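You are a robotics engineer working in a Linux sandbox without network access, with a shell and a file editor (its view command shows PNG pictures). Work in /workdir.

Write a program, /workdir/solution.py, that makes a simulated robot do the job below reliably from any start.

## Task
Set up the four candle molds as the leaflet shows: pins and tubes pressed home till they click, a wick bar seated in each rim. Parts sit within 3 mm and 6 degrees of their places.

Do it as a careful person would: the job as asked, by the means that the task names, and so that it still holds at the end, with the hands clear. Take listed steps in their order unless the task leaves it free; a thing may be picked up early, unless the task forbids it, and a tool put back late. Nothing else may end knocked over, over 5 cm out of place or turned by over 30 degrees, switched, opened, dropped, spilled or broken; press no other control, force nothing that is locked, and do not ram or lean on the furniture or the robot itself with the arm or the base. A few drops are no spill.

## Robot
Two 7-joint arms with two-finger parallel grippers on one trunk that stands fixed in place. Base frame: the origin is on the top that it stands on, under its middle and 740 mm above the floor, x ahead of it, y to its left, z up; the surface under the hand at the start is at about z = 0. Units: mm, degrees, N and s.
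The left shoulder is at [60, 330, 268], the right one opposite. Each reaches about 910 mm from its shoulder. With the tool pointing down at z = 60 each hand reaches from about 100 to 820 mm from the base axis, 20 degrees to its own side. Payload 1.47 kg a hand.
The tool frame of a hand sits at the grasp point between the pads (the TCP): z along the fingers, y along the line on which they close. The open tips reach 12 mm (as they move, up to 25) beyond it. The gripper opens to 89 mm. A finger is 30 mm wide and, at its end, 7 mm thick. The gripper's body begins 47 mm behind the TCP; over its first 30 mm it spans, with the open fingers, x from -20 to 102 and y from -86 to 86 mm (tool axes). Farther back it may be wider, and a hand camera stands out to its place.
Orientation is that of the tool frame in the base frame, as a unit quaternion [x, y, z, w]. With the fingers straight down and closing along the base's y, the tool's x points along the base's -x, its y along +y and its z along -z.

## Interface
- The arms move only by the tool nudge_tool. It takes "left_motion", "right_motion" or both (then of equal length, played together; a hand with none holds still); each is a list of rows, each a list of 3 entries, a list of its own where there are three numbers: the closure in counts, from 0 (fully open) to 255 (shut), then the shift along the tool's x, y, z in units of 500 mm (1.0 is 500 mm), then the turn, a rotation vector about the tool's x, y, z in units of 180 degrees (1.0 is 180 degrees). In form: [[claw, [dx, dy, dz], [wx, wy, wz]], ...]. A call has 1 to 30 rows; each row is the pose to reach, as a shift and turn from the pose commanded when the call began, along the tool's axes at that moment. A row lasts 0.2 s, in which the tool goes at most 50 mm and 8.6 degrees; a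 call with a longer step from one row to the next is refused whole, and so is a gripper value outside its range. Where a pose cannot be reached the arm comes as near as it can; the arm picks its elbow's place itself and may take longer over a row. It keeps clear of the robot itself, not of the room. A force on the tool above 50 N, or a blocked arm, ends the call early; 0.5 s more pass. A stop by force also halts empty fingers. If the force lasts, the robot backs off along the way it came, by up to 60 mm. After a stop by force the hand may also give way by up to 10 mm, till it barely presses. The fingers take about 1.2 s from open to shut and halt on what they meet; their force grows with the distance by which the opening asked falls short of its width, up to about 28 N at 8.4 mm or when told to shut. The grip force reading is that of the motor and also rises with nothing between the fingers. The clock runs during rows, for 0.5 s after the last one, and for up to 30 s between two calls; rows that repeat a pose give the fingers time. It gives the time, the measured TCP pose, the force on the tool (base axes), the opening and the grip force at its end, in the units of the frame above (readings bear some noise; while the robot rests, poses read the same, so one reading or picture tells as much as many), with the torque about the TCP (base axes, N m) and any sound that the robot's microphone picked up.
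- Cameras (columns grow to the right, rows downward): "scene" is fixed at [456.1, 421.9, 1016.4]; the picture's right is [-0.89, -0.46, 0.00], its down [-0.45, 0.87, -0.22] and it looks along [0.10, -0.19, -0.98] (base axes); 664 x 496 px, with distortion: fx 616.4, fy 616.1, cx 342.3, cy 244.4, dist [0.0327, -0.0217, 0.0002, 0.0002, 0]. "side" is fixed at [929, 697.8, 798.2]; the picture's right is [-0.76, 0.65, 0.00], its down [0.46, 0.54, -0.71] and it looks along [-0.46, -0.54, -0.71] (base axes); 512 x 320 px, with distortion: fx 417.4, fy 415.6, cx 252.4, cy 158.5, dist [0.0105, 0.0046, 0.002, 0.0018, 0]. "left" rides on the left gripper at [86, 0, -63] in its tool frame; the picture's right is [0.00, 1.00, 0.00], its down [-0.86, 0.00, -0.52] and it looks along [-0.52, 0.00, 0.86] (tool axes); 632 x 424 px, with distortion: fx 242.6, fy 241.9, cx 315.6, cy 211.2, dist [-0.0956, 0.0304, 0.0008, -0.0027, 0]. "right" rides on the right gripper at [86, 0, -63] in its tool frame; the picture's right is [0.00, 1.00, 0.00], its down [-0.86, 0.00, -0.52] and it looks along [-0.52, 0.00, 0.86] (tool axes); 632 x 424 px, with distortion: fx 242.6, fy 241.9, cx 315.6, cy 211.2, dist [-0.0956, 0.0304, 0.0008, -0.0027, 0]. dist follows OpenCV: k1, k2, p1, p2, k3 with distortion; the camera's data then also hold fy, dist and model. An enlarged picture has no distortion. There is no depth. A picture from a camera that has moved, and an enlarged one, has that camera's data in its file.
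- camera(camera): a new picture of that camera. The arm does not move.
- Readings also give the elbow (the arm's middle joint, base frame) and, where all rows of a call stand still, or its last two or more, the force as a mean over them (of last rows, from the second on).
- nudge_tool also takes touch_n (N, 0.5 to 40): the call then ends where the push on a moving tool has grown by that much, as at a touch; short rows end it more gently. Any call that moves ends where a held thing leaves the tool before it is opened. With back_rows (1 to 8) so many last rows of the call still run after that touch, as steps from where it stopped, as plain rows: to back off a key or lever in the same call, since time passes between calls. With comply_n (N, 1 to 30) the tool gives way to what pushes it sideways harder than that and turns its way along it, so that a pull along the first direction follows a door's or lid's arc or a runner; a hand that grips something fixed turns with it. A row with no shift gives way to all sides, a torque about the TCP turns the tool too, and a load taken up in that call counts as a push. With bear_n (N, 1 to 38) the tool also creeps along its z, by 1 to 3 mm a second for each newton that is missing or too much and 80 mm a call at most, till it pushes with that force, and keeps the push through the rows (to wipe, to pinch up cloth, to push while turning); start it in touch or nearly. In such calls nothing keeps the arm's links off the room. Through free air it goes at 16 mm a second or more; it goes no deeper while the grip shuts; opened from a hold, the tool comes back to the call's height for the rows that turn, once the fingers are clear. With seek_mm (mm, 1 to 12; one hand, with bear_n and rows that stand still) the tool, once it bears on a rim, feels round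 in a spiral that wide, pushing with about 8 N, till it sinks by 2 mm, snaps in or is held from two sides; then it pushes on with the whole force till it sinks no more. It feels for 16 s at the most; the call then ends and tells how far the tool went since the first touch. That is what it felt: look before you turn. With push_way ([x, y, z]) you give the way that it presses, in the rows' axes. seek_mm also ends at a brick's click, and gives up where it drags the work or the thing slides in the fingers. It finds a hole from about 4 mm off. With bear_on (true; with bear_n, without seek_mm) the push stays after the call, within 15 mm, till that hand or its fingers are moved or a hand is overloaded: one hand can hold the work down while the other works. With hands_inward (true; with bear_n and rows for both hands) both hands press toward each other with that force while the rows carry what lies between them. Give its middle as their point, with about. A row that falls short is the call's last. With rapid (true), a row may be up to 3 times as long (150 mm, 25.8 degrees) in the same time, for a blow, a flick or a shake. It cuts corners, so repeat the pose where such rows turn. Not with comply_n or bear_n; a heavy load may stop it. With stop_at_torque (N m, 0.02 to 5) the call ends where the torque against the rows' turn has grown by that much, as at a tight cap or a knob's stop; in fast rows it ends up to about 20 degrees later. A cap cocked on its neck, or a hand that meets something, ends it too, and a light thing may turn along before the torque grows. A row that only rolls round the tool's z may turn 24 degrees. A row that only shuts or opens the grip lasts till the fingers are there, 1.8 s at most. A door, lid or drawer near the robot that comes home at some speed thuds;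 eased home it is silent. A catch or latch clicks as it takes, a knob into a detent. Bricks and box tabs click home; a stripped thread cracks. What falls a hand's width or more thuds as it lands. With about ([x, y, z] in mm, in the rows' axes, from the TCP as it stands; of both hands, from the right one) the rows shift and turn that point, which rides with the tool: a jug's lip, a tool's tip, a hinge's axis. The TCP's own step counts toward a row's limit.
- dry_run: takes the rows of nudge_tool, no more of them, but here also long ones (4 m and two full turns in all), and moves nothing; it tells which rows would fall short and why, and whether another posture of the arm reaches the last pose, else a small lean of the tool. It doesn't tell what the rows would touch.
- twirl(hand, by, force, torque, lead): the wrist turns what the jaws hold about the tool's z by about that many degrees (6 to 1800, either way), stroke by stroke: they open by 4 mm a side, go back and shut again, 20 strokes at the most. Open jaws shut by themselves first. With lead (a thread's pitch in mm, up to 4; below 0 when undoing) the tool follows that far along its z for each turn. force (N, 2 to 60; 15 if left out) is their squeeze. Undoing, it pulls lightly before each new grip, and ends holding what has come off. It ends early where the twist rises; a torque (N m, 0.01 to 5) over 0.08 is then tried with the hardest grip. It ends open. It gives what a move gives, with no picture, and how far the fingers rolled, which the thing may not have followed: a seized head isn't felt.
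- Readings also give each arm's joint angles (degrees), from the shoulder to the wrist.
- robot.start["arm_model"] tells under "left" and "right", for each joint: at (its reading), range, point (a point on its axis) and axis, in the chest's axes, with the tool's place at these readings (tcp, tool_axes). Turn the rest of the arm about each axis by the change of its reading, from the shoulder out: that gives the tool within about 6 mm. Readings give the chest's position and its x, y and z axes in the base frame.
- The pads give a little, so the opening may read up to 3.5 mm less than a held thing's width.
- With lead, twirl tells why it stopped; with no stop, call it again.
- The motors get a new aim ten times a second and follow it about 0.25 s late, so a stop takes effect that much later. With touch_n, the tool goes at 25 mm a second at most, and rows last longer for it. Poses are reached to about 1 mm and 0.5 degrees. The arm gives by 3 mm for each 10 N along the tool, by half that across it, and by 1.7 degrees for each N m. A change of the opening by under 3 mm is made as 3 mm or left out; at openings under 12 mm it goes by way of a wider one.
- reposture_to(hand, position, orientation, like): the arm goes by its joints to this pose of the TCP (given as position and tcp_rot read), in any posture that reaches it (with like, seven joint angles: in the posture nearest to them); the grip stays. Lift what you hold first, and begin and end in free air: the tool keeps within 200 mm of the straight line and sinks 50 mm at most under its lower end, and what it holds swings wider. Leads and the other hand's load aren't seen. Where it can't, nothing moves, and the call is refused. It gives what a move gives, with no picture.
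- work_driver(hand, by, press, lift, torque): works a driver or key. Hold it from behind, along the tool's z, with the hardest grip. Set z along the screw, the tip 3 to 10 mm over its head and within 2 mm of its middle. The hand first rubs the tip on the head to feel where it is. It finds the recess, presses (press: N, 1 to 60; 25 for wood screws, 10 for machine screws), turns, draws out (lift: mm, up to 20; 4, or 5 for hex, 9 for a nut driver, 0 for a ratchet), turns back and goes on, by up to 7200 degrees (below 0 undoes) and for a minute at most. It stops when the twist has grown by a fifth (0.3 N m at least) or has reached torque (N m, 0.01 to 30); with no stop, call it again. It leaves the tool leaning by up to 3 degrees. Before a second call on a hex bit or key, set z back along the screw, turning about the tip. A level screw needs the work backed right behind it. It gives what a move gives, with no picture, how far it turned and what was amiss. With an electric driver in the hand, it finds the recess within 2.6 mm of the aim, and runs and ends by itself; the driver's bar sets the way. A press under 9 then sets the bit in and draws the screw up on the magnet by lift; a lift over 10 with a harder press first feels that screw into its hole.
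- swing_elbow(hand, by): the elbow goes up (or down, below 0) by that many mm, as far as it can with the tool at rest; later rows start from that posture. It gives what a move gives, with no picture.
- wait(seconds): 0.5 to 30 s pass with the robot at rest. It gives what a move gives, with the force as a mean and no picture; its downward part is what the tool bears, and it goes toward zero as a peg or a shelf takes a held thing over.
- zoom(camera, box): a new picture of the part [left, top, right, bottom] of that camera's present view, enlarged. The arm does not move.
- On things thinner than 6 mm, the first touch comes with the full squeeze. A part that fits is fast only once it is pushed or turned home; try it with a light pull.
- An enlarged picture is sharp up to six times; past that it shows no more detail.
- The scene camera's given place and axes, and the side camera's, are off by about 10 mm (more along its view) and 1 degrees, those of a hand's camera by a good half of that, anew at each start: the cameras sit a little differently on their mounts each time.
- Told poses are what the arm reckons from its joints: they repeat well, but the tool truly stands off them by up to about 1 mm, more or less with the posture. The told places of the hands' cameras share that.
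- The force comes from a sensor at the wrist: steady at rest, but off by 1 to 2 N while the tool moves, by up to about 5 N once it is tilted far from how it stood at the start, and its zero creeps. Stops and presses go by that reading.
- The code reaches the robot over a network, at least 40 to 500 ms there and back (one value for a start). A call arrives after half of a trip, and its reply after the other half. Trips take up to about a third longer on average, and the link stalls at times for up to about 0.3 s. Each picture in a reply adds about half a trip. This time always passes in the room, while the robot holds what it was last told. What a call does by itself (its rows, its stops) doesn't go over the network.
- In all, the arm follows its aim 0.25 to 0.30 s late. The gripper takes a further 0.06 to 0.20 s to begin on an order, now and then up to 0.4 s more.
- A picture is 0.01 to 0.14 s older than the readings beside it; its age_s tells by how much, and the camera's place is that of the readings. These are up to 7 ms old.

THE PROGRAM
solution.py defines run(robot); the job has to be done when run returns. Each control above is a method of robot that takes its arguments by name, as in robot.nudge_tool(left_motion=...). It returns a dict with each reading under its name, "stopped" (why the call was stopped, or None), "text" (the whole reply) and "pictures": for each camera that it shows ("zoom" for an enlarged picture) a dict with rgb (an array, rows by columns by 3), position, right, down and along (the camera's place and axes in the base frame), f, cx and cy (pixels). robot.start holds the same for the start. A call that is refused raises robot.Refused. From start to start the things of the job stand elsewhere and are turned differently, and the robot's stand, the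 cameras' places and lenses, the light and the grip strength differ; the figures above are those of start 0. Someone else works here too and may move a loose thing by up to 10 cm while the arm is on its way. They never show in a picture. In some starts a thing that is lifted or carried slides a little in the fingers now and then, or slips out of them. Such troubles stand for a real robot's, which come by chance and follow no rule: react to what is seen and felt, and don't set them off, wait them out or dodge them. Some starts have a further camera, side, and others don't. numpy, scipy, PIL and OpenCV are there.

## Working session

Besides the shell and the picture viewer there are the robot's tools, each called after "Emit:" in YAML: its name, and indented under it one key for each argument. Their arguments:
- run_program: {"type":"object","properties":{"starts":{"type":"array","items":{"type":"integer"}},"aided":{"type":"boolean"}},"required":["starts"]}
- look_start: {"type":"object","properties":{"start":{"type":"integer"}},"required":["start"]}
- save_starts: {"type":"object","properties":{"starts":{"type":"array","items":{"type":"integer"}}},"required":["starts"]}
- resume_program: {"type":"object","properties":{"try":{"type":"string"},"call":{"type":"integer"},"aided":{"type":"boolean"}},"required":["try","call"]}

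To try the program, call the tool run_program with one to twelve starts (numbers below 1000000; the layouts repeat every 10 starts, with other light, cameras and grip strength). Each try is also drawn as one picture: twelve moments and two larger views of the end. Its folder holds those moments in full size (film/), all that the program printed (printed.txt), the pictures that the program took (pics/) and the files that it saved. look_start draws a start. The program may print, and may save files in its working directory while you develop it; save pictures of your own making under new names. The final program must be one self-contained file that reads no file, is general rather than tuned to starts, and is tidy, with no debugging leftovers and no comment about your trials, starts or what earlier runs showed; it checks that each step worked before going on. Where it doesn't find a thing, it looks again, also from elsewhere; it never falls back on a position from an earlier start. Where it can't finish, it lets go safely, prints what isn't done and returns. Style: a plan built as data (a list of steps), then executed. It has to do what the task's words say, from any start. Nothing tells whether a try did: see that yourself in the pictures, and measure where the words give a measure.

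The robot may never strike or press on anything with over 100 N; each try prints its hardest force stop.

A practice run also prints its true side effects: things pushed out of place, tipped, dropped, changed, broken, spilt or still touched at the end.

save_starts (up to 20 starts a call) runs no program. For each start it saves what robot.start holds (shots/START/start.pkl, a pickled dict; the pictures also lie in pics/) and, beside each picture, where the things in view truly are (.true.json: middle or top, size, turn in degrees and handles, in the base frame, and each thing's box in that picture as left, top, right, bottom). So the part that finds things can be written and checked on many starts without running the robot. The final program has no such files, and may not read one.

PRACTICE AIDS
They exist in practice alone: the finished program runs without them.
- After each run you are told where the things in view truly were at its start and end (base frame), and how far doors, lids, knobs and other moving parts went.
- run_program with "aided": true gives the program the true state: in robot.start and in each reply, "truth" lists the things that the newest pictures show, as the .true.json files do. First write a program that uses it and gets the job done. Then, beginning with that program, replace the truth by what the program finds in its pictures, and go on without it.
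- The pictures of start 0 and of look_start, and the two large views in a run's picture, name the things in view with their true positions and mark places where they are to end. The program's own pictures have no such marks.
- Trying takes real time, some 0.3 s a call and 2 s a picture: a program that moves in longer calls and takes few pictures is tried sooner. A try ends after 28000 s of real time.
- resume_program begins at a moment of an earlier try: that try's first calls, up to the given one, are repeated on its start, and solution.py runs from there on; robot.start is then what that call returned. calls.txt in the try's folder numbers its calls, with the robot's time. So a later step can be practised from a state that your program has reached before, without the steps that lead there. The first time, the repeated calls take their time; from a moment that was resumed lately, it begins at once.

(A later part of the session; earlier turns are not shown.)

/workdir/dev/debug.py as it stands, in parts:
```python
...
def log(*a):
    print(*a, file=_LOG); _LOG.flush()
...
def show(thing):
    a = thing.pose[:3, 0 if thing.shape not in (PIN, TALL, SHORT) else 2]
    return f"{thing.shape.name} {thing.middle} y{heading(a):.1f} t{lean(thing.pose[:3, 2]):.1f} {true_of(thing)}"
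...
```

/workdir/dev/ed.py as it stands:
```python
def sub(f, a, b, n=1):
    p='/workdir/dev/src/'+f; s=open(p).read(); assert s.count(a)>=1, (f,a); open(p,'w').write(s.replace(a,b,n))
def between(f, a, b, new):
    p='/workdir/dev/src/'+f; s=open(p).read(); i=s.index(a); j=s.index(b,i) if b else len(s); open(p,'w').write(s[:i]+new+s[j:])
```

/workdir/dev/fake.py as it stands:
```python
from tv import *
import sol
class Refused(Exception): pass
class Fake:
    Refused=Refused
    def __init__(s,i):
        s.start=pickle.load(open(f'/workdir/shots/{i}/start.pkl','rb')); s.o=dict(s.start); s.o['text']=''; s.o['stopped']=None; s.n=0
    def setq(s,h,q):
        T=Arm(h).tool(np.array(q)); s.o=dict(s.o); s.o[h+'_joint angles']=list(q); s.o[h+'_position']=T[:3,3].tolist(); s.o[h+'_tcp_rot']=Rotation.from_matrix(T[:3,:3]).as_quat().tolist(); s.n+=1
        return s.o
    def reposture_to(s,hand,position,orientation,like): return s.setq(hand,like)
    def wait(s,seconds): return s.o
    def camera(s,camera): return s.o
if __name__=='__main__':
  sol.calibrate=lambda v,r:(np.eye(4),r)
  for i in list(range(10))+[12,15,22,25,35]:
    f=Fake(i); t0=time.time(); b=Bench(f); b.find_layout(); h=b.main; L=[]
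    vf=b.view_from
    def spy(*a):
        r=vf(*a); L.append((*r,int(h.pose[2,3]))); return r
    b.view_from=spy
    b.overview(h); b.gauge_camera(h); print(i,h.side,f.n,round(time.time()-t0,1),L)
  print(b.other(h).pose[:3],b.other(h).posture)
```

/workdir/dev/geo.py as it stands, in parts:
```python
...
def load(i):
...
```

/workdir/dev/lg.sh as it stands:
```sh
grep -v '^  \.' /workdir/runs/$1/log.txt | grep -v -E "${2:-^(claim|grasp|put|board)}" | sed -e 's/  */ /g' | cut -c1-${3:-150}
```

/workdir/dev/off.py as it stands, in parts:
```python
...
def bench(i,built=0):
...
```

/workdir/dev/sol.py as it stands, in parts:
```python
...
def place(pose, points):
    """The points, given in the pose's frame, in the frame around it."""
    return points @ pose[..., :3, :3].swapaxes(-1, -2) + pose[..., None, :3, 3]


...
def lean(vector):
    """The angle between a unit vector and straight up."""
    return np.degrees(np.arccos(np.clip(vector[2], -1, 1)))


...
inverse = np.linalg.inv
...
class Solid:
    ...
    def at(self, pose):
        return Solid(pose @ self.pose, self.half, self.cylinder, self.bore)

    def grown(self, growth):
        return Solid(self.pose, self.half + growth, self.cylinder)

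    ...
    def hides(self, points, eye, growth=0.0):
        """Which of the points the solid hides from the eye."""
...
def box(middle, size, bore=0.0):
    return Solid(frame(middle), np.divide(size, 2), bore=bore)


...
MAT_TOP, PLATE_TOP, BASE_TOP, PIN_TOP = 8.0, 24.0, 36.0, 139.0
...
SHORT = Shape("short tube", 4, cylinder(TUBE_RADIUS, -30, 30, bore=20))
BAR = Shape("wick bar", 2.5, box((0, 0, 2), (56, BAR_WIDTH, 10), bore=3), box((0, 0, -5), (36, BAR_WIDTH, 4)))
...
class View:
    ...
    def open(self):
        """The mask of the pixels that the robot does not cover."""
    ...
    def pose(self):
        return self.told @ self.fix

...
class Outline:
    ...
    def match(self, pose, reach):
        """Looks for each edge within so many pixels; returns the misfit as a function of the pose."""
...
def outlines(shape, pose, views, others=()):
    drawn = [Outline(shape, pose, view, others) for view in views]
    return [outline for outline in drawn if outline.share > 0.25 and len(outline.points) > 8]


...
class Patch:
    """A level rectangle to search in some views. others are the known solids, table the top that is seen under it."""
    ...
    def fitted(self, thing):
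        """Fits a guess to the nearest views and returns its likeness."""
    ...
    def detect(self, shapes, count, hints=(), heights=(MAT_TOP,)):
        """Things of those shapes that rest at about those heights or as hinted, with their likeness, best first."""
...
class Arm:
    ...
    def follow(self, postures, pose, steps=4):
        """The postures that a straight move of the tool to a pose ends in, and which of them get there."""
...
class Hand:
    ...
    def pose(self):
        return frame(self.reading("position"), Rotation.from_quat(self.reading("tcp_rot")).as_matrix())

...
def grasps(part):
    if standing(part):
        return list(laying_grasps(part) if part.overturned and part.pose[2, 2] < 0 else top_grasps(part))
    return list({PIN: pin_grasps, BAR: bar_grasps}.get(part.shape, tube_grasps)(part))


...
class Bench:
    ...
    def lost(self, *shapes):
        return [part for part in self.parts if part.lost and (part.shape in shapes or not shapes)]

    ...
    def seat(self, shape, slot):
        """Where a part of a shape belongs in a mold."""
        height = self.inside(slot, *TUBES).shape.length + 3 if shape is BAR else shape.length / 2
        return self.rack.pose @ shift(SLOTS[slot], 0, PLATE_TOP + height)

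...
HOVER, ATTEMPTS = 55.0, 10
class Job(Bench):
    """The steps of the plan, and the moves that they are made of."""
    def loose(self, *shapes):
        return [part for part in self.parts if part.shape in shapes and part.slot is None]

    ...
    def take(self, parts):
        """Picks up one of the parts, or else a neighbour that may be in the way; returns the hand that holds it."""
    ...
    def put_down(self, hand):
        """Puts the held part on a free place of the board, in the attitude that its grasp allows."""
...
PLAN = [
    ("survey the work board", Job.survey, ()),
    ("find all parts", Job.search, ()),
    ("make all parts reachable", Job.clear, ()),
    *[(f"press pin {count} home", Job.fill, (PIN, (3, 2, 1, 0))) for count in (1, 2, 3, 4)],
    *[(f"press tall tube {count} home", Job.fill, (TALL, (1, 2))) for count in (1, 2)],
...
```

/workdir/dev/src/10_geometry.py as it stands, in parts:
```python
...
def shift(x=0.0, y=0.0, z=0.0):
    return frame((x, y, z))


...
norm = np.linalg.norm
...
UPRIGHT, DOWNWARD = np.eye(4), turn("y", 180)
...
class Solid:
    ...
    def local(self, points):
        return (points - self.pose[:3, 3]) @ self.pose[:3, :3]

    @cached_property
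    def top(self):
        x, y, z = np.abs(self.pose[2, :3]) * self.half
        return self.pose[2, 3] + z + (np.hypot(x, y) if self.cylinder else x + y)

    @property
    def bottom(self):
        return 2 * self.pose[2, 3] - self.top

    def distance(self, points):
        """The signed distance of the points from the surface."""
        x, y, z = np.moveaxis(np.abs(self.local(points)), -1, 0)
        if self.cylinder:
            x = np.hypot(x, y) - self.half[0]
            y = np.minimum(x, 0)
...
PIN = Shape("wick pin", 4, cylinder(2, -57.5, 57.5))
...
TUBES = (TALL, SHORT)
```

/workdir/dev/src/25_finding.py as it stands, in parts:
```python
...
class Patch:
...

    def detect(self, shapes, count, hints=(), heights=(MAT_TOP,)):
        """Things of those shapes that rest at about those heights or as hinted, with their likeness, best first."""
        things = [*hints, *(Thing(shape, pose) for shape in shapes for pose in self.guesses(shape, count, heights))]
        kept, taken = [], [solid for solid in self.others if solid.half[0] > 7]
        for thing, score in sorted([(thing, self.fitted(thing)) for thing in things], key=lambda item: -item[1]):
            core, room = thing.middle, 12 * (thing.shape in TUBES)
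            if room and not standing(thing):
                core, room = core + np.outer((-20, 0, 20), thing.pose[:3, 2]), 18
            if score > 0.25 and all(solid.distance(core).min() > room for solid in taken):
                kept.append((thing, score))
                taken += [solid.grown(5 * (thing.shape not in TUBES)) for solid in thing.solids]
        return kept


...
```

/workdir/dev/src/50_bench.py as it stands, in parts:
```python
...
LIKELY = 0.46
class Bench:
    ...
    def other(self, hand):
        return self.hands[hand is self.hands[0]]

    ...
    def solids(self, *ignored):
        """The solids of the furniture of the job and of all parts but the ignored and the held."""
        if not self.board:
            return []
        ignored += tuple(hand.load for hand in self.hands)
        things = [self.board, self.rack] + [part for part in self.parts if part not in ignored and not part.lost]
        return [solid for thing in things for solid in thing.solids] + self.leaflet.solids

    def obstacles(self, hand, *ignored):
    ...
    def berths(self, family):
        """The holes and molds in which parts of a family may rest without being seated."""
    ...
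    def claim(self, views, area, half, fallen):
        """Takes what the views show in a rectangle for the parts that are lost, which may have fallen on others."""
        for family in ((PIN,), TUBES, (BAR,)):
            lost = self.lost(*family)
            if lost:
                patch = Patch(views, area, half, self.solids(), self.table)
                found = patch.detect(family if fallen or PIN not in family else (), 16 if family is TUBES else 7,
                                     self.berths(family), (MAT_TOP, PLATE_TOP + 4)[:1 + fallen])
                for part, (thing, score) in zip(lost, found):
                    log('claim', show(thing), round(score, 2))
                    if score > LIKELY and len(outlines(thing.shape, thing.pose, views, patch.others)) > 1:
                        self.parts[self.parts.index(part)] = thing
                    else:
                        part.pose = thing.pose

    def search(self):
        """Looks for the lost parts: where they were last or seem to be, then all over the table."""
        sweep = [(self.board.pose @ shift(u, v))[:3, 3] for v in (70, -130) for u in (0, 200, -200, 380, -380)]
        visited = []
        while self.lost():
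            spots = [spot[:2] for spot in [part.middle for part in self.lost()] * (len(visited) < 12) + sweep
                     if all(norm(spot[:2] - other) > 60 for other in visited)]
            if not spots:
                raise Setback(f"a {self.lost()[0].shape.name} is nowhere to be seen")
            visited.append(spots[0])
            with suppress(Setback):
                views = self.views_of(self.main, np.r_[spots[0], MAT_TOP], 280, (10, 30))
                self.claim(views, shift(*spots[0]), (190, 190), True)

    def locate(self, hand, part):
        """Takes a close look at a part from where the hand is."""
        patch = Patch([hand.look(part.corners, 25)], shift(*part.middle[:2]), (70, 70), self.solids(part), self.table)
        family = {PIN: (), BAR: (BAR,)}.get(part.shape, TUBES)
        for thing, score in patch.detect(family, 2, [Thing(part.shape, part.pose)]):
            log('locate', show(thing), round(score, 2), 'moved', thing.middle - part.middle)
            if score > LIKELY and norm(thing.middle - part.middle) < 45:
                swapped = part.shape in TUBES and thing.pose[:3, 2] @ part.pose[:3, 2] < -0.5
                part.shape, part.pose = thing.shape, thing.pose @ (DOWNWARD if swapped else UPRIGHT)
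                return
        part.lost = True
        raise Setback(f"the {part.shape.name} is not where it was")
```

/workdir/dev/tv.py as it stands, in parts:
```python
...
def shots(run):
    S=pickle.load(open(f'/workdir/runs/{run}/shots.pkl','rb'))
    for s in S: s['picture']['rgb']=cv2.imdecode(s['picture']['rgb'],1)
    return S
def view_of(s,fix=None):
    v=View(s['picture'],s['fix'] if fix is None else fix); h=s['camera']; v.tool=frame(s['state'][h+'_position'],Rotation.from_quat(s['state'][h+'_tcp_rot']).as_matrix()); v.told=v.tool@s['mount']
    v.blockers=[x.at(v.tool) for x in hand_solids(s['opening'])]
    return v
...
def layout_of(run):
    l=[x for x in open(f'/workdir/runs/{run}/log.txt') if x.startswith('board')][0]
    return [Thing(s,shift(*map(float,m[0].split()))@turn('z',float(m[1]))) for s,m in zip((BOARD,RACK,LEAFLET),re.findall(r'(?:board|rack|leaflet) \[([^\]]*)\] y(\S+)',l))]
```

View /workdir/dev/a.png

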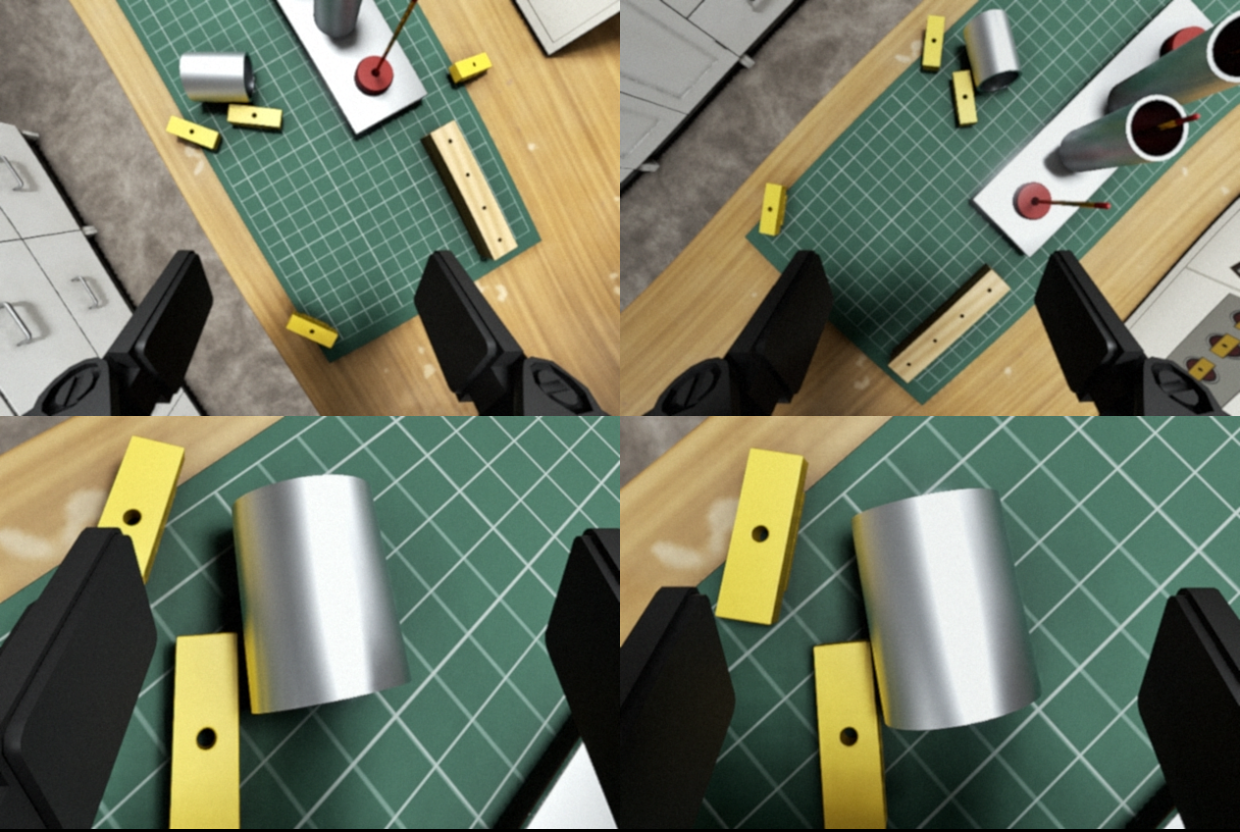

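```bash
cd /workdir; sh dev/lg.sh 029_start52 '^(board|  bear|lowered|touch|locate|mold|in hand|tip|down|gripped|check)' 120 | cut -c1-130 | sed -n '14,140p'
```

```text
=== STEP search [] 0 call 65
=== STEP clear [] 0 call 65
cornered []
=== STEP fill ['wick pin', (3, 2, 1, 0)] 0 call 65
grasp wick pin [ 284.7 -187.3 65.4] y27.4 t1.3 T[285.0, -188.0, 66.0] y135.0 t1 cost 0 tilt 1 open 24 (2.5, 6) True [ 23
grasp wick pin [ 284.6 -187.7 65.4] y34.1 t1.6 T[285.0, -188.0, 66.0] y135.0 t1 cost 0 tilt 2 open 24 (2.5, 6) True [ 23
fill wick pin 3 [ -4. 7. -4. 118. 1. 54. -144.]
FILLED wick pin [ 543.4 -398.5 81.5] y-19.4 t0.0 T[565.0, -421.0, 104.0] y135.0 t0
=== STEP fill ['wick pin', (3, 2, 1, 0)] 0 call 89
grasp wick pin [ 256.9 -159.9 65.5] y38.5 t1.0 T[257.0, -160.0, 66.0] y135.0 t1 cost 0 tilt 1 open 24 (2.5, 6) True [ 23
grasp wick pin [ 257.2 -159.9 65.5] y51.4 t1.3 T[257.0, -160.0, 66.0] y135.0 t1 cost 0 tilt 1 open 24 (2.5, 6) True [ 23
fill wick pin 2 [ -77. -12. 73. 131. 14. 53. -147.]
FILLED wick pin [ 488.5 -344.1 81.5] y-19.4 t0.0 T[510.0, -365.0, 104.0] y135.0 t0
=== STEP fill ['wick pin', (3, 2, 1, 0)] 0 call 111
grasp wick pin [ 228.4 -131.9 65.4] y39.1 t1.1 T[229.0, -132.0, 66.0] y135.0 t1 cost 0 tilt 1 open 24 (2.5, 6) True [ -8
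grasp wick pin [ 228.7 -131.5 65.4] y56.2 t1.4 T[229.0, -132.0, 66.0] y135.0 t1 cost 0 tilt 1 open 24 (2.5, 6) True [ -5
fill wick pin 1 [ -10. -14. 15. 142. 5. 52. -133.]
FILLED wick pin [ 433.5 -288.1 81.5] y-19.4 t0.0 T[455.0, -312.0, 103.0] y135.0 t0
=== STEP fill ['wick pin', (3, 2, 1, 0)] 0 call 134
grasp wick pin [ 199.9 -103.2 65.5] y42.4 t1.0 T[200.0, -103.0, 66.0] y135.0 t1 cost 0 tilt 1 open 24 (2.5, 6) True [ 23
grasp wick pin [ 200.4 -103.4 65.5] y59.6 t1.5 T[200.0, -103.0, 66.0] y135.0 t1 cost 0 tilt 2 open 24 (2.5, 6) True [ 26
fill wick pin 0 [ 4. -23. 13. 150. 6. 53. -138.]
FILLED wick pin [ 378.2 -233.5 81.5] y-19.4 t0.0 T[405.0, -249.0, 104.0] y135.0 t0
=== STEP fill ['tall tube', (1, 2)] 0 call 156
grasp tall tube [ 648.4 -420.3 30.3] y124.3 t90.7 T[648.0, -419.0, 32.0] y34.0 t90 cost 1.5 tilt 29 open 70 (43, 49) Fal
grasp tall tube [ 648.2 -418.3 33. ] y124.4 t89.5 T[648.0, -419.0, 32.0] y34.0 t90 cost 1.5 tilt 27 open 70 (43, 49) Fal
put [ 499.1 -213.5 8. ] cost 1.7 [ -15. 48. 16. 82. 24. 102. -145.]
grasp tall tube [ 499. -214.1 55.3] y5.9 t0.2 T[498.0, -213.0, 53.0] y50.0 t180 cost 0 tilt 0 open 68 (43, 49) True [ -6
grasp tall tube [ 498.7 -213.5 55.1] y14.0 t0.4 T[498.0, -213.0, 53.0] y50.0 t180 cost 0 tilt 0 open 68 (43, 49) True [ 
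!!! SETBACK the part slipped out of the fingers
=== STEP fill ['tall tube', (1, 2)] 1 call 190
claim tall tube [ 498.2 -211.5 53.4] y-41.0 t0.2 T[499.0, -211.0, 53.0] y51.0 t180 0.89
grasp tall tube [ 498.2 -211.5 53.4] y-41.0 t0.2 T[499.0, -211.0, 53.0] y51.0 t180 cost 0 tilt 0 open 68 (43, 49) True [
grasp tall tube [ 498. -212.2 54.9] y-72.0 t0.4 T[499.0, -211.0, 53.0] y51.0 t180 cost 0 tilt 0 open 68 (43, 49) True [ 
fill tall tube 1 [ 4. -19. 2. 130. 1. 69. 111.]
fill tall tube 2 [ 50. -13. -47. 120. -10. 70. 112.]
put [ 499.1 -213.5 8. ] cost 1.1 [ 41. 3. -27. 126. 2. 52. 113.]
grasp tall tube [ 499.3 -213.4 56. ] y80.2 t179.6 T[500.0, -212.0, 53.0] y54.0 t180 cost 0.0 tilt 38 open 70 (43, 49) Fa
grasp tall tube [ 500.7 -213.5 53.8] y153.4 t179.8 T[500.0, -212.0, 53.0] y54.0 t180 cost 0.0 tilt 38 open 70 (43, 49) F
put [ 371.7 -107.5 8. ] cost 1.3 [ 53. 19. 8. 127. -47. 75. 152.]
grasp tall tube [ 374.1 -107.3 32.3] y-59.7 t89.9 T[375.0, -108.0, 32.0] y30.0 t90 cost 1.5 tilt 28 open 70 (43, 49) Fal
grasp tall tube [ 375.1 -109. 33.5] y-60.2 t89.8 T[375.0, -108.0, 32.0] y30.0 t90 cost 1.5 tilt 28 open 70 (43, 49) Fals
put [ 382.3 -118.1 8. ] cost 0.9 [ 67. 40. -19. 96. -18. 100. 151.]
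grasp tall tube [ 382.4 -118.5 54.7] y115.0 t0.1 T[383.0, -119.0, 53.0] y-20.0 t0 cost 0 tilt 0 open 68 (43, 49) True [ 
grasp tall tube [ 382. -120.2 55.4] y-90.1 t0.1 T[383.0, -119.0, 53.0] y-20.0 t0 cost 0 tilt 0 open 68 (43, 49) True [ 3
fill tall tube 1 [ 7. -19. -1. 130. 0. 69. 111.]
fill tall tube 2 [ 21. -9. -22. 120. -3. 69. 106.]
FILLED tall tube [ 488.2 -345. 69. ] y-19.4 t0.0 T[492.0, -336.0, 207.0] y-20.0 t0
=== STEP fill ['tall tube', (1, 2)] 0 call 352
grasp tall tube [ 765.7 -370.8 30. ] y-19.3 t90.7 T[766.0, -371.0, 32.0] y-110.0 t90 cost 0.5 tilt 43 open 70 (43, 49) F
grasp tall tube [ 765.2 -371.6 32.2] y-20.6 t89.6 T[766.0, -371.0, 32.0] y-110.0 t90 cost 0.5 tilt 44 open 70 (43, 49) F
put [ 499.1 -213.5 8. ] cost 1.9 [ 7. 41. -3. 82. 19. 100. 19.]
grasp tall tube [ 495.4 -212.6 53.6] y176.0 t0.5 T[497.0, -212.0, 53.0] y-109.0 t0 cost 0 tilt 1 open 68 (43, 49) True [
grasp tall tube [ 498.4 -212.1 55.2] y-6.4 t0.2 T[497.0, -212.0, 53.0] y-109.0 t0 cost 0 tilt 0 open 68 (43, 49) True [ 
grasp tall tube [ 496.4 -212.6 55.5] y-83.0 t0.2 T[497.0, -212.0, 53.0] y-109.0 t0 cost 0 tilt 0 open 68 (43, 49) True [
fill tall tube 1 [ 3. -19. 3. 130. 1. 69. 111.]
FILLED tall tube [ 432.9 -289.8 69. ] y-19.4 t0.0 T[489.0, -345.0, 69.0] y-20.0 t0
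=== STEP fill ['short tube', (0, 3)] 0 call 414
grasp short tube [ 571.7 -494.8 31.1] y47.7 t91.1 T[573.0, -495.0, 32.0] y-42.0 t90 cost 1.8 tilt 29 open 70 (43, 49) Fa
grasp short tube [ 574.4 -493.9 33.4] y48.2 t89.5 T[573.0, -495.0, 32.0] y-42.0 t90 cost 1.3 tilt 35 open 70 (43, 49) Fa
put [ 594.6 -499.8 8. ] cost 1.0 [ -34. 62. -1. 54. 37. 104. -139.]
grasp short tube [ 594.8 -500. 40.5] y-35.7 t0.1 T[594.0, -499.0, 38.0] y10.0 t180 cost 0 tilt 0 open 68 (43, 49) True [
grasp short tube [ 595.2 -499.5 40.8] y-13.0 t0.3 T[594.0, -499.0, 38.0] y10.0 t180 cost 0 tilt 0 open 68 (43, 49) True 
fill short tube 0 [ 10. -28. 6. 142. 3. 66. 14.]
fill short tube 3 [ -4. 3. -4. 112. 0. 65. -8.]
put [ 562.8 -510.5 8. ] cost 0.8 [ -9. 19. -12. 111. 5. 50. -23.]
grasp short tube [ 563. -511.4 40.6] y-155.6 t179.8 T[562.0, -511.0, 38.0] y15.0 t180 cost 0.0 tilt 38 open 70 (43, 49) 
grasp short tube [ 562.6 -511.1 38.1] y59.1 t179.7 T[562.0, -511.0, 38.0] y15.0 t180 cost 0.0 tilt 38 open 70 (43, 49) F
grasp short tube [ 562. -511.6 38. ] y14.2 t179.5 T[562.0, -511.0, 38.0] y15.0 t180 cost 0.0 tilt 38 open 70 (43, 49) Fa
put [ 605.3 -510.4 8. ] cost 0.9 [-36. 31. 23. 141. 15. -44. -18.]
grasp short tube [ 606.3 -509.1 32.4] y-20.6 t89.7 T[607.0, -509.0, 32.0] y70.0 t90 cost 1.5 tilt 28 open 70 (43, 49) Fa
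grasp short tube [ 608.1 -509.9 33.1] y-20.4 t89.8 T[607.0, -509.0, 32.0] y70.0 t90 cost 1.5 tilt 28 open 70 (43, 49) Fa
!!! SETBACK the part slipped out of the fingers
=== STEP fill ['short tube', (0, 3)] 1 call 528
claim short tube [ 588.7 -542.6 32.2] y161.0 t92.2 T[588.0, -543.0, 32.0] y-110.0 t90 0.6
grasp short tube [ 588.7 -542.6 32.2] y161.0 t92.2 T[588.0, -543.0, 32.0] y-110.0 t90 cost 0.9 tilt 54 open 78 (43, 49) 
grasp short tube [ 587.1 -543. 32.4] y160.3 t90.3 T[588.0, -543.0, 32.0] y-110.0 t90 cost 0.8 tilt 44 open 70 (43, 49) F
grasp short tube [ 587.1 -543.5 32.7] y160.5 t90.4 T[588.0, -543.0, 32.0] y-110.0 t90 cost 0.8 tilt 44 open 70 (43, 49) 
put [ 584. -510.4 8. ] cost 1.0 [-41. 53. 12. 66. 24. 94. 44.]
grasp short tube [ 584.2 -510.3 38. ] y125.5 t0.4 T[585.0, -510.0, 38.0] y-156.0 t180 cost 0 tilt 0 open 68 (43, 49) Tru
grasp short tube [ 583.4 -511.4 39.8] y99.1 t0.3 T[585.0, -510.0, 38.0] y-156.0 t180 cost 0 tilt 0 open 68 (43, 49) True
fill short tube 0 [ 1. -28. 14. 141. 7. 66. 115.]
fill short tube 3 [-13. 3. 5. 112. -1. 65. 83.]
put [ 562.8 -510.5 8. ] cost 0.8 [-16. 19. -4. 111. 0. 50. 60.]
grasp short tube [ 563. -510.4 40.9] y97.6 t179.7 T[563.0, -509.0, 38.0] y-132.0 t180 cost 0.0 tilt 38 open 70 (43, 49) 
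grasp short tube [ 562.9 -509.2 38. ] y-67.0 t179.7 T[563.0, -509.0, 38.0] y-132.0 t180 cost 0.0 tilt 38 open 70 (43, 49
!!! SETBACK the part slipped out of the fingers
=== STEP fill ['short tube', (0, 3)] 2 call 626
claim short tube [ 558.5 -508. 38.6] y-144.6 t0.2 T[558.0, -509.0, 38.0] y-133.0 t180 0.84
grasp short tube [ 558.5 -508. 38.6] y-144.6 t0.2 T[558.0, -509.0, 38.0] y-133.0 t180 cost 0 tilt 0 open 68 (43, 49) Tru
grasp short tube [ 557.4 -509.5 40.2] y-137.7 t0.1 T[558.0, -509.0, 38.0] y-133.0 t180 cost 0 tilt 0 open 68 (43, 49) Tr
fill short tube 0 [ 10. -27. 6. 142. 3. 66. 119.]
fill short tube 3 [ -1. 3. -7. 112. -0. 65. 82.]
!!! SETBACK the part slipped out of the fingers
=== STEP fill ['short tube', (0, 3)] 3 call 677
claim short tube [ 544.2 -399.4 54.9] y-56.6 t0.0 T[544.0, -400.0, 54.0] y-121.0 t180 0.49
grasp short tube [ 544.2 -399.4 54.9] y-56.6 t0.0 T[544.0, -400.0, 54.0] y-121.0 t180 cost 0 tilt 0 open 68 (43, 49) Tru
grasp short tube [ 543.2 -399.5 56. ] y-167.8 t0.1 T[544.0, -400.0, 54.0] y-121.0 t180 cost 0 tilt 0 open 68 (43, 49) Tr
fill short tube 0 [ 21. -27. -4. 141. -2. 66. 124.]
fill short tube 3 [ -1. 4. -7. 111. -0. 65. 82.]
put [ 562.8 -510.5 8. ] cost 0.8 [ -8. 19. -12. 110. 4. 51. 58.]
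grasp short tube [ 563. -510.8 40.5] y94.4 t179.8 T[564.0, -509.0, 38.0] y-36.0 t180 cost 0.0 tilt 38 open 70 (43, 49) F
grasp short tube [ 563.2 -509.3 37.9] y-63.4 t179.7 T[564.0, -509.0, 38.0] y-36.0 t180 cost 0.0 tilt 38 open 70 (43, 49)
put [ 584.1 -531.7 8. ] cost 0.9 [ 10. 48. -18. 83. -33. 78. 130.]
grasp short tube [ 585.4 -532. 32.1] y-120.5 t89.7 T[586.0, -533.0, 32.0] y-30.0 t90 cost 1.5 tilt 28 open 70 (43, 49) F
grasp short tube [ 584.2 -533.7 33.4] y-120.3 t89.7 T[586.0, -533.0, 32.0] y-30.0 t90 cost 1.5 tilt 28 open 70 (43, 49) 
put [ 584.1 -531.7 8. ] cost 0.9 [ 16. 55. -25. 77. -34. 85. 130.]
grasp short tube [ 584.6 -531.8 40.2] y114.3 t0.1 T[585.0, -533.0, 38.0] y15.0 t0 cost 0 tilt 0 open 68 (43, 49) True [-
grasp short tube [ 585.3 -532.5 40.1] y93.5 t0.2 T[585.0, -533.0, 38.0] y15.0 t0 cost 0 tilt 0 open 68 (43, 49) True [-1
fill short tube 0 [ 11. -27. 5. 142. 3. 66. -61.]
fill short tube 3 [ -4. 3. -5. 112. 0. 65. -98.]
FILLED short tube [ 544. -399.2 54. ] y-19.4 t0.0 T[543.0, -408.0, 192.0] y45.0 t0
=== STEP fill ['short tube', (0, 3)] 0 call 831
grasp short tube [ 863.9 -472.4 27.8] y-35.8 t99.5 T[865.0, -473.0, 28.0] y-127.0 t79 cost 0.0 tilt 43 open 70 (43, 49) 
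grasp short tube [ 863. -472.8 30.2] y-37.4 t103.5 T[865.0, -473.0, 28.0] y-127.0 t79 cost 0.0 tilt 38 open 70 (43, 49) 
put [ 615.9 -478.6 8. ] cost 1.4 [-22. 49. -8. 71. 35. 88. 41.]
grasp short tube [ 616.3 -480.2 38.5] y127.5 t0.1 T[617.0, -478.0, 38.0] y-173.0 t0 cost 0 tilt 0 open 68 (43, 49) True 
grasp short tube [ 615.6 -479.3 40.3] y-150.1 t0.1 T[617.0, -478.0, 38.0] y-173.0 t0 cost 0 tilt 0 open 68 (43, 49) True
fill short tube 0 [ 10. -28. 6. 142. 3. 66. 119.]
FILLED short tube [ 378.1 -234.8 54. ] y-19.4 t0.0 T[381.0, -225.0, 191.0] y-173.0 t0
=== STEP fill ['wick bar', (3, 2, 1, 0)] 0 call 892
grasp wick bar [ 544.4 -283.6 15.6] y-24.9 t6.8 T[545.0, -284.0, 15.0] y155.0 t0 cost 2.8 tilt 17 open 34 (16, 20) False
grasp wick bar [ 544.6 -285. 15.9] y-25.2 t1.3 T[545.0, -284.0, 15.0] y155.0 t0 cost 2.8 tilt 14 open 34 (16, 20) False 
put [ 552.1 -266.5 8. ] cost 0.5 [ 1. 26. 4. 104. 5. 64. 21.]
grasp wick bar [ 552.9 -267.2 15.7] y-20.3 t2.0 T[553.0, -266.0, 15.0] y160.0 t0 cost 0.0 tilt 2 open 34 (16, 20) True [
grasp wick bar [ 553. -266.6 16. ] y-20.3 t1.8 T[553.0, -266.0, 15.0] y160.0 t0 cost 0.0 tilt 2 open 34 (16, 20) True [ 
fill wick bar 3 [ -5. 6. -3. 116. 1. 59. 36.]
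```

```bash
cd /workdir/dev; cat > t30.py <<'E'
from tv import *
import glob
for run in sorted(glob.glob('/workdir/runs/02[89]_*')):
    run=run.split('/')[-1]; board=layout_of(run)[0]; P=[]; held=False
    for l in open(f'/workdir/runs/{run}/log.txt'):
        m=re.match(r'  \. (\d+) repos \w\s+\[([^\]]*)\] F \[[^\]]*\] w (\S+)',l)
        if m:
            w=float(m[3]); p=np.array(eval(m[2]))
            if 43<w<49 or 56<w<64 or 2.5<w<6 or 16<w<19: P.append([int(m[1]),*place(inverse(board.pose),p[None])[0],w])
    P=np.array(P); print(run,len(P),'v>100',(P[:,2]>100).sum(),'v>150',(P[:,2]>150).sum(),'v>200',(P[:,2]>200).sum(),'z pct',np.percentile(P[:,3],[25,50,75,90,100]).round())
E
python3 t30.py; grep -B14 "slipped" ../runs/029_start58/log.txt | cut -c1-130
```

```text
028_start42 72 v>100 8 v>150 5 v>200 3 z pct [104. 162. 236. 265. 281.]
028_start44 69 v>100 4 v>150 2 v>200 1 z pct [ 90. 118. 229. 258. 267.]
028_start45 58 v>100 3 v>150 2 v>200 0 z pct [ 97. 151. 194. 264. 292.]
028_start49 80 v>100 3 v>150 0 v>200 0 z pct [ 93. 128. 233. 263. 276.]
028_start50 55 v>100 3 v>150 1 v>200 1 z pct [111. 167. 230. 263. 381.]
028_start53 75 v>100 0 v>150 0 v>200 0 z pct [160. 180. 190. 223. 266.]
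029_start51 74 v>100 1 v>150 0 v>200 0 z pct [ 94. 138. 224. 237. 266.]
029_start52 84 v>100 2 v>150 0 v>200 0 z pct [ 93. 158. 235. 263. 280.]
029_start53 55 v>100 9 v>150 6 v>200 2 z pct [ 94. 149. 196. 235. 264.]
029_start56 63 v>100 4 v>150 1 v>200 0 z pct [110. 166. 206. 263. 277.]
029_start57 70 v>100 7 v>150 5 v>200 2 z pct [ 96. 150. 195. 258. 295.]
029_start58 15 v>100 1 v>150 0 v>200 0 z pct [147. 168. 260. 264. 266.]
  . 266 repos r  [795.1, -373.6, 142.8] F [-0.3, 0.2, -0.5] w 34.4 dq 0 [ 13  50 -19  66  -6  51  90]
  . 267 repos r  [903.4, -310.4, 92.7] F [0.0, 0.5, -0.6] w 34.4 dq 0 [ 20  79 -38  39 -13  34  70]
  . 268 nudge r  [903.6, -310.0, 93.2] F [-0.3, 0.5, -0.7] w 69.8
  . 270 zoom {'camera': 'right', 'box': [169, 134, 467, 334]} shot 35
locate tall tube [ 936.6 -337.2   33.6] y-38.9 t91.1 T[938.0, -335.0, 32.0] y-129.0 t90 0.86 moved [-0.8  0.4  2.7]
grasp tall tube [ 936.6 -337.2   33.6] y-38.9 t91.1 T[938.0, -335.0, 32.0] y-129.0 t90 cost 2.0 tilt 51 open 70 (43, 49) False [ 2
  . 271 nudge r  [897.0, -305.3, 97.7] F [-0.1, 0.5, -0.6] w 69.8
  . 272 nudge r 4 [897.0, -304.9, 50.2] F [-0.2, 0.2, -0.5] w 69.8
  . 273 nudge r 3 [896.8, -305.8, 42.7] F [-0.1, 0.5, -0.4] w 69.8
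  . 274 nudge r  [897.0, -305.4, 42.7] F [0.2, 0.3, -0.5] w 46.8
  . 275 nudge r  [896.4, -305.6, 98.3] F [-0.3, 0.1, -1.1] w 46.8
put [524.9 -49.6   8. ] cost 2.3 [18. 45.  3. 68. 22. 98. 38.]
  . 276 repos r  [799.8, -194.8, 125.1] F [-0.3, 0.1, -1.6] w 46.8 dq 2 [ 29  60 -25  52  -3  59  59]
  . 277 repos r  [676.7, -72.9, 163.0] F [-0.3, 2.6, 0.3] w 14.9 dq 7 [ 36  45 -15  60   7  83  49] stopped (right hand): the held
!!! SETBACK the part slipped out of the fingers
--
  . 347 repos r  [598.7, -221.8, 170.2] F [-0.5, -0.1, -0.1] w 34.4 dq 0 [ 14  19  -1 101  -3  61 116]
  . 348 repos r  [682.0, -227.2, 136.6] F [-0.1, 0.2, -0.2] w 34.4 dq 0 [ 17  39  -4  77 -13  68 112]
  . 349 repos r  [740.4, -228.3, 95.3] F [-0.7, -0.4, -0.8] w 34.4 dq 1 [ 20  59  -7  53 -23  74 109]
  . 350 nudge r  [740.5, -228.2, 95.6] F [0.0, -0.2, -0.3] w 86.5
  . 352 zoom {'camera': 'right', 'box': [214, 190, 424, 330]} shot 44
locate short tube [ 741.  -233.5   32.6] y6.1 t90.4 T[742.0, -231.0, 32.0] y96.0 t90 0.7 moved [-0.6 -0.9  0.7]
grasp short tube [ 741.  -233.5   32.6] y6.1 t90.4 T[742.0, -231.0, 32.0] y96.0 t90 cost 4.0 tilt 28 open 86 (56, 64) False [ 22. 
  . 353 nudge r  [740.8, -228.7, 96.4] F [0.1, -0.4, -0.1] w 86.5
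  . 354 nudge r 4 [740.8, -228.5, 49.6] F [-0.1, -0.3, -0.4] w 86.5
  . 355 nudge r 3 [740.4, -229.2, 41.2] F [0.0, -0.1, -0.2] w 86.5
  . 356 nudge r  [740.4, -229.2, 41.3] F [0.1, -0.3, -0.1] w 59.5
  . 357 nudge r  [740.6, -229.7, 96.3] F [0.0, 0.1, -1.0] w 59.5
put [524.9 -49.6   8. ] cost 1.0 [ 40.  36.   1.  91. -25.  72. 136.]
  . 358 repos r  [557.4, -55.6, 86.2] F [-1.5, 1.2, 0.1] w 30.1 dq 5 [ 40  36   1  91 -25  72 136] stopped (right hand): the held 
!!! SETBACK the part slipped out of the fingers
```

```bash
cd /workdir/dev; cp -r src src_v5; python3 - <<'E'
from ed import *
sub('10_geometry.py','''    @property
    def middle(self):''','''    def follow(self, found):
        """Moves to where the thing was found. What is known of a tube's ends holds unless it has tumbled."""
        along = found.pose[:3, 2] @ self.pose[:3, 2]
        if found.shape is not self.shape or abs(along) < 0.7 or norm(found.middle - self.middle) > 110:
            self.refused, self.overturned = set(), 0
        self.shape, self.pose = found.shape, found.pose @ (DOWNWARD if along < 0 and found.shape in TUBES else UPRIGHT)

    @property
    def middle(self):''')
sub('50_bench.py','''                    if score > LIKELY and len(outlines(thing.shape, thing.pose, views, patch.others)) > 1:
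                        self.parts[self.parts.index(part)] = thing
                    else:
                        part.pose = thing.pose
''','''                    part.follow(thing)
                    part.lost = score < LIKELY or len(outlines(thing.shape, thing.pose, views, patch.others)) < 2

    def recheck(self, views, spot):
        """Gives up the loose parts near a spot that the views no longer show in their places."""
        for part in self.parts:
            if part.slot is None and not part.lost and part.shape is not PIN and norm(part.middle[:2] - spot) < 190:
                twin, others = copy(part), self.solids(part)
                if len(outlines(part.shape, part.pose, views, others)) > 1:
                    score = Patch(views, shift(*spot), (0, 0), others).fitted(twin)
                    log('recheck', show(twin), round(score, 2), twin.middle - part.middle)
                    part.lost = score < LIKELY or norm(twin.middle - part.middle) > 8
''')
sub('50_bench.py','''                self.claim(views, shift(*spots[0]), (190, 190), True)''','''                self.recheck(views, spots[0])
                self.claim(views, shift(*spots[0]), (190, 190), True)''')
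sub('50_bench.py','''                swapped = part.shape in TUBES and thing.pose[:3, 2] @ part.pose[:3, 2] < -0.5
                part.shape, part.pose = thing.shape, thing.pose @ (DOWNWARD if swapped else UPRIGHT)
                return
''','''                return part.follow(thing)
''')
E
sh build.sh; cat off.py; sed -n 1,40p t24.py
```

```text
from fake import *
sol.log=lambda *a:None
def bench(i,built=0):
    f=Fake(i); j=Job(f); T=truthof(i); one=lambda n:[t for t in T if t['name']==n][0]
    at=lambda t,z=0:shift(*t['centre'][:2],z)@turn('z',t['yaw'])
    r,b,l=one('mold rack'),one('work board'),one('candle mold leaflet')
    R=at(r); 
    if (inverse(R)@at(b))[1,3]<0: R=R@turn('z',180)
    L=at(l)
    if (inverse(L)@R)[1,3]<0: L=L@turn('z',180)
    j.rack,j.board,j.leaflet=Thing(RACK,R),Thing(BOARD,R@shift(y=50)),Thing(LEAFLET,L)
    j.main=min(j.hands,key=lambda h:norm(h.arm.shoulder-R[:3,3])); j.unseen=[]; j.charted=True; j.parts=[]
    for t in T:
        n=t['name']; P=at(t,t['centre'][2])
        if 'pin' in n: j.parts.append(Thing(PIN,P))
        if 'tube' in n: j.parts.append(Thing(TALL if 'tall' in n else SHORT,P@turn('x',90)))
        if 'bar' in n: j.parts.append(Thing(BAR,P@turn('x',t['tilt'])))
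    for n,P in pickle.load(open('/workdir/dev/fitted.pkl','rb'))[i%10]:
        p=min(j.parts,key=lambda p:norm(p.middle-P[:3,3]))
        if p.shape.name==n and norm(p.middle-P[:3,3])<12 and (p.shape is BAR and lean(p.pose[:3,2])>1 or p.shape is not BAR and p.middle[2]<30.5): p.pose=P
    for h in j.hands:
        h.calibrated=True; f.setq(h.side,np.array([65*h.arm.outward,-35,0,125,0,90,0])*h.arm.signs)
    j.link.readings=f.o
    for shape,slots in [(PIN,(0,1,2,3)),(TALL,(1,2)),(SHORT,(0,3))][:built]:
        for p,s in zip(j.loose(shape),slots): p.pose=j.seat(shape,s); p.slot=s
    return j
from tv import *
import sol,os; sol.log=lambda *a:None
def survey_views(run):
    S=shots(run); n=next(i for i,s in enumerate(S) if 'fix' in s and not np.allclose(s['fix'],np.eye(4))); V=[view_of(s,np.eye(4)) for s in S[:n]]
    board,rack,leaf=layout_of(run); fix,rack.pose=calibrate(V,RACK,rack.pose)
    board.pose,_=fit(BOARD,rack.pose@shift(y=50),V,[6,6,0,0,0,1.5],rack.solids+leaf.solids)
    return V,board,rack,leaf
if __name__=='__main__':
  for run in sys.argv[1:]:
    V,board,rack,leaf=survey_views(run); others=board.solids+rack.solids+leaf.solids
    T=truthof(int(run.split('start')[1])); P=Patch(V,board.pose,(480,240),others,table_top(V,board.pose))
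    t0=time.time(); F=P.detect(TUBES,7); print(run,round(time.time()-t0,1))
    for th,sc in F[:6]:
        t=min([t for t in T if 'tube' in t['name']],key=lambda t:norm(t['centre']-th.middle)); print('  ',th.shape.name,th.middle,round(lean(th.pose[:3,2])),round(sc,2),t['name'] if norm(t['centre']-th.middle)<15 else 'FALSE')
    for t in T:
        if 'tube' in t['name'] and not any(norm(t['centre']-th.middle)<15 for th,_ in F[:4]): print('   MISSED',t['name'],t['centre'],t['yaw'])
```

```bash
cd /workdir/dev; cat > t31.py <<'E'
from tv import *
from off import *
run='029_start58'; S=shots(run); board,rack,leaf=layout_of(run)
sol.log=lambda *a:print(*a); sol.show=lambda t:f"{t.shape.name} {t.middle} t{lean(t.pose[:3,2]):.0f}"
for ids in ((45,46),(49,50),(52,53),(55,56)):
    j=bench(8,2); j.board,j.rack,j.leaflet=board,rack,leaf; j.table=box((0,-810,0),(4000,2000,20)).at(board.pose)
    for p in j.parts:
        if p.slot is not None: p.pose=j.seat(p.shape,p.slot)
    p=min(j.loose(SHORT),key=lambda p:norm(p.middle-(742,-231,31))); p.lost=True
    V=[view_of(S[i]) for i in ids]; c=np.array((557,-56.)) if ids[0]==45 else np.array((670,-116.)); t0=time.time()
    j.recheck(V,c); j.claim(V,shift(*c),(190,190),True); print(ids,round(time.time()-t0,1),[sol.show(p) for p in j.lost()])
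E
python3 t31.py
```

```text
recheck wick bar [ 635.3 -111.7   14. ] t8 0.0 [-3.7 -1.7 -1. ]
recheck wick bar [691.1 -60.9  15.6] t1 0.82 [-0.9 -1.9  0.6]
recheck wick bar [509.1 119.7  14.4] t5 0.85 [ 0.1 -0.3 -0.6]
claim short tube [ 673.3 -121.    29.9] t87 0.7
claim wick bar [ 425.7 -200.9   32.2] t20 0.76
(45, 46) 13.4 ['wick bar [ 425.7 -200.9   32.2] t20']
recheck wick bar [ 642.6 -110.8   14.9] t3 0.0 [ 3.6 -0.8 -0.1]
recheck wick bar [691.8 -59.2  14.4] t16 0.87 [-0.2 -0.2 -0.6]
claim short tube [ 671.2 -120.3   31.1] t91 0.7
claim wick bar [630.3 -93.3  15.8] t8 0.87
(49, 50) 11.2 []
recheck wick bar [ 639.1 -103.6   14.9] t15 0.0 [ 0.1  6.4 -0.1]
recheck wick bar [691.5 -59.8  15.8] t12 0.88 [-0.5 -0.8  0.8]
claim short tube [ 670.8 -118.9   30.7] t90 0.7
claim wick bar [630.2 -93.8  17.6] t5 0.85
(52, 53) 11.0 []
recheck wick bar [ 639.  -105.6   15.4] t4 0.0 [-0.   4.4  0.4]
recheck wick bar [691.6 -59.5  15. ] t15 0.86 [-0.4 -0.5  0. ]
claim short tube [ 671.2 -120.5   32.4] t91 0.71
claim wick bar [630.2 -93.5  16.5] t7 0.88
(55, 56) 11.8 []
```

```bash
cd /workdir/dev; python3 - <<'E'
from ed import *
between('50_bench.py','                found = patch.detect(family if fallen','    def recheck','''                found = patch.detect(family if fallen or PIN not in family else (), 16 if family is TUBES else 7,
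                                     self.berths(family), (MAT_TOP, PLATE_TOP + 4)[:1 + fallen])
                found = [(thing, score * min(len(outlines(thing.shape, thing.pose, views, patch.others)) / 2, 1))
                         for thing, score in found]
                for part, (thing, score) in zip(lost, sorted(found, key=lambda item: -item[1])):
                    log('claim', show(thing), round(score, 2))
                    part.follow(thing)
                    part.lost = score < LIKELY

''')
E
sh build.sh; python3 t31.py | grep -v recheck; cd ..; for r in runs/02[5-9]_*; do echo "$r: $(grep SETBACK $r/log.txt 2>/dev/null | cut -c13-50 | uniq -c | tr -s ' ' | tr '\n' ';') helper: $(grep -E '^  \. [0-9]+ (repos|nudge)' $r/log.txt 2>/dev/null| awk '{print $4}' | sort | uniq -c | tr -s ' ' | tr '\n' ' ')"; done | cut -c1-260; python3 - <<'E'
import pickle,numpy as np
for i in range(0,40,3):
    s=pickle.load(open(f'/workdir/shots/{i}/start.pkl','rb')); print(i,s['chest position'],s['chest axes'][0],list(s['pictures']),s['arm_model']['left'].keys() if i==0 else '')
E
```

```text
claim short tube [ 673.3 -121.    29.9] t87 0.7
claim wick bar [681.9 -59.5  30.6] t3 0.73
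(45, 46) 14.3 []
claim short tube [ 671.2 -120.3   31.1] t91 0.7
claim wick bar [630.3 -93.3  15.8] t8 0.87
(49, 50) 12.5 []
claim short tube [ 670.8 -118.9   30.7] t90 0.7
claim wick bar [630.2 -93.8  17.6] t5 0.85
(52, 53) 12.1 []
claim short tube [ 671.2 -120.5   32.4] t91 0.71
claim wick bar [630.2 -93.5  16.5] t7 0.88
(55, 56) 12.3 []
runs/025_start10:  4 the wick bar is out of reach; helper:  493 l  5 r 
runs/025_start3:  4 the wick bar is out of reach; helper:  4 l  471 r 
runs/026_start30:  1 the tall tube is not where it was; helper:  584 l  5 r 
runs/026_start35:  1 the fingers did not close properly on ; 5 the short tube is out of reach; helper:  4 l  81 r 
runs/027_start41:  5 the wick bar does not go into its plac; helper:  3 l  1310 r 
runs/027_start42:  1 the part slipped out of the fingers; 2 the tall tube is not where it was; 1 no steady view of the short tube; 1 the wick bar does not go into its plac; helper:  4 l  888 r 
runs/027_start44:  1 the wick pin does not go into its plac; 6 no good hold on a tall tube; helper:  4 l  801 r 
runs/027_start45:  1 the wick pin does not stand in its pla; 5 the fingers did not close properly on ; helper:  4 l  160 r 
runs/027_start46:  helper:  569 l  4 r 
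runs/027_start47:  1 the wick pin does not go into its plac; helper:  4 l  754 r 
runs/027_start48:  helper:  4 l  569 r 
runs/027_start49:  2 the wick pin does not stand in its pla; 1 the wick pin does not go into its plac; 2 the wick pin is not where it was; 1 the wick pin does not stand in its pla; helper:  4 l  319 r 
runs/028_start42:  1 the wick pin does not go into its plac; 1 the wick bar is not where it was; helper:  4 l  807 r 
runs/028_start44:  1 the wick pin does not stand in its pla; helper:  4 l  688 r 
runs/028_start45:  helper:  4 l  562 r 
runs/028_start49:  helper:  4 l  770 r 
runs/028_start50:  helper:  571 l  4 r 
runs/028_start53:  2 the part slipped out of the fingers; 2 the fingers did not get round the wick; 1 the wick pin does not go into its plac; 1 the wick pin does not stand in its pla; 3 the wick pin is not where it was; 1 the part slipped out of the fingers; 1
runs/029_start51:  helper:  3 l  643 r 
runs/029_start52:  4 the part slipped out of the fingers; helper:  4 l  823 r 
runs/029_start53:  1 the part slipped out of the fingers; helper:  4 l  527 r 
runs/029_start56:  helper:  535 l  5 r 
runs/029_start57:  helper:  4 l  663 r 
runs/029_start58:  1 the tall tube is not where it was; 2 the part slipped out of the fingers; 9 the short tube is not where it was; helper:  4 l  368 r 
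0 [-0.0, 0.0, 267.9] [1.0, 0.0, 0.0] ['scene', 'right', 'left', 'side'] dict_keys(['at', 'range', 'point', 'axis', 'slides', 'tcp', 'tool_axes'])
3 [-0.1, 0.1, 267.9] [1.0, -0.0002, 0.0] ['scene', 'right', 'left', 'side'] 
6 [-0.1, -0.0, 268.0] [1.0, 0.0, 0.0] ['scene', 'right', 'left', 'side'] 
9 [-0.1, 0.0, 268.0] [1.0, -0.0002, 0.0] ['scene', 'right', 'left', 'side'] 
12 [0.0, 0.0, 268.1] [1.0, 0.0, 0.0] ['scene', 'right', 'left', 'side'] 
15 [-0.1, 0.1, 267.8] [1.0, -0.0002, 0.0] ['scene', 'right', 'left', 'side'] 
18 [-0.0, 0.1, 267.9] [1.0, -0.0002, 0.0] ['scene', 'right', 'left', 'side'] 
21 [-0.1, -0.0, 268.1] [1.0, -0.0002, 0.0] ['scene', 'right', 'left', 'side'] 
24 [0.1, 0.0, 268.1] [1.0, -0.0002, 0.0] ['scene', 'right', 'left', 'side'] 
27 [-0.1, 0.0, 268.0] [1.0, -0.0002, 0.0] ['scene', 'right', 'left', 'side'] 
30 [0.2, -0.0, 268.0] [1.0, 0.0, 0.0] ['scene', 'right', 'left', 'side'] 
33 [0.1, 0.1, 268.2] [1.0, -0.0002, 0.0] ['scene', 'right', 'left', 'side'] 
36 [-0.1, 0.1, 268.0] [1.0, 0.0, 0.0] ['scene', 'right', 'left', 'side'] 
39 [0.2, -0.1, 268.0] [1.0, -0.0002, 0.0] ['scene', 'right', 'left', 'side'] 
```

```bash
cd /workdir/dev; python3 - <<'E'
from ed import *
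sub('50_bench.py','''                found = [(thing, score * min(len(outlines(thing.shape, thing.pose, views, patch.others)) / 2, 1))
                         for thing, score in found]
''','''                known = [solid.grown(2) for part in self.parts if part.shape in family and not part.lost
                         for solid in part.solids]
                found = [(thing, score * min(patch.witnesses(thing, known) / 2, 1)) for thing, score in found]
''')
sub('25_finding.py','''    def detect(self''','''    def witnesses(self, thing, known):
        """How many views show a thing, but for those in which it is in line with one of the known solids."""
        eyes = [outline.view.eye for outline in outlines(thing.shape, thing.pose, self.views, self.others)]
        return sum(not any(solid.hides(2 * thing.middle - eye, eye) for solid in known) for eye in eyes)

    def detect(self''')
E
sh build.sh; python3 t31.py | grep -v recheck; cat exp.sh; cat > e4.py <<'E'

def helper_test(job):
    helper = job.other(job.main)
    done = 0
    for part in sorted(job.loose(*TUBES, BAR), key=lambda p: norm(p.middle - helper.arm.shoulder)):
        if done < 2 and job.reach(helper, grasps(part), job.obstacles(helper)[:3] + job.solids(), HOVER):
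            reach = job.reach
            job.reach = lambda hand, options, *a, **k: None if hand is job.main and options and isinstance(options[0], Grasp) else reach(hand, options, *a, **k)
            try:
                hand = job.take([part])
            finally:
                del job.reach
            log('HELPER holds', hand.side, show(part))
            job.put_down(hand); done += 1
PLAN[3:] = [('helper', helper_test, ()), ('pin', Job.fill, (PIN, (3, 2, 1, 0)))]
E
```

```text
claim short tube [ 673.3 -121.    29.9] t87 0.7
claim wick bar [631.7 -94.9  14.4] t8 0.62
(45, 46) 12.1 []
claim short tube [ 671.2 -120.3   31.1] t91 0.7
claim wick bar [630.3 -93.3  15.8] t8 0.87
(49, 50) 10.9 []
claim short tube [ 670.8 -118.9   30.7] t90 0.7
claim wick bar [630.2 -93.8  17.6] t5 0.85
(52, 53) 10.7 []
claim short tube [ 671.2 -120.5   32.4] t91 0.71
claim wick bar [630.2 -93.5  16.5] t7 0.88
(55, 56) 11.7 []
cd /workdir; (cat dev/src/[1-8]*.py; cat dev/$1; cat dev/debug.py) > solution.py
```

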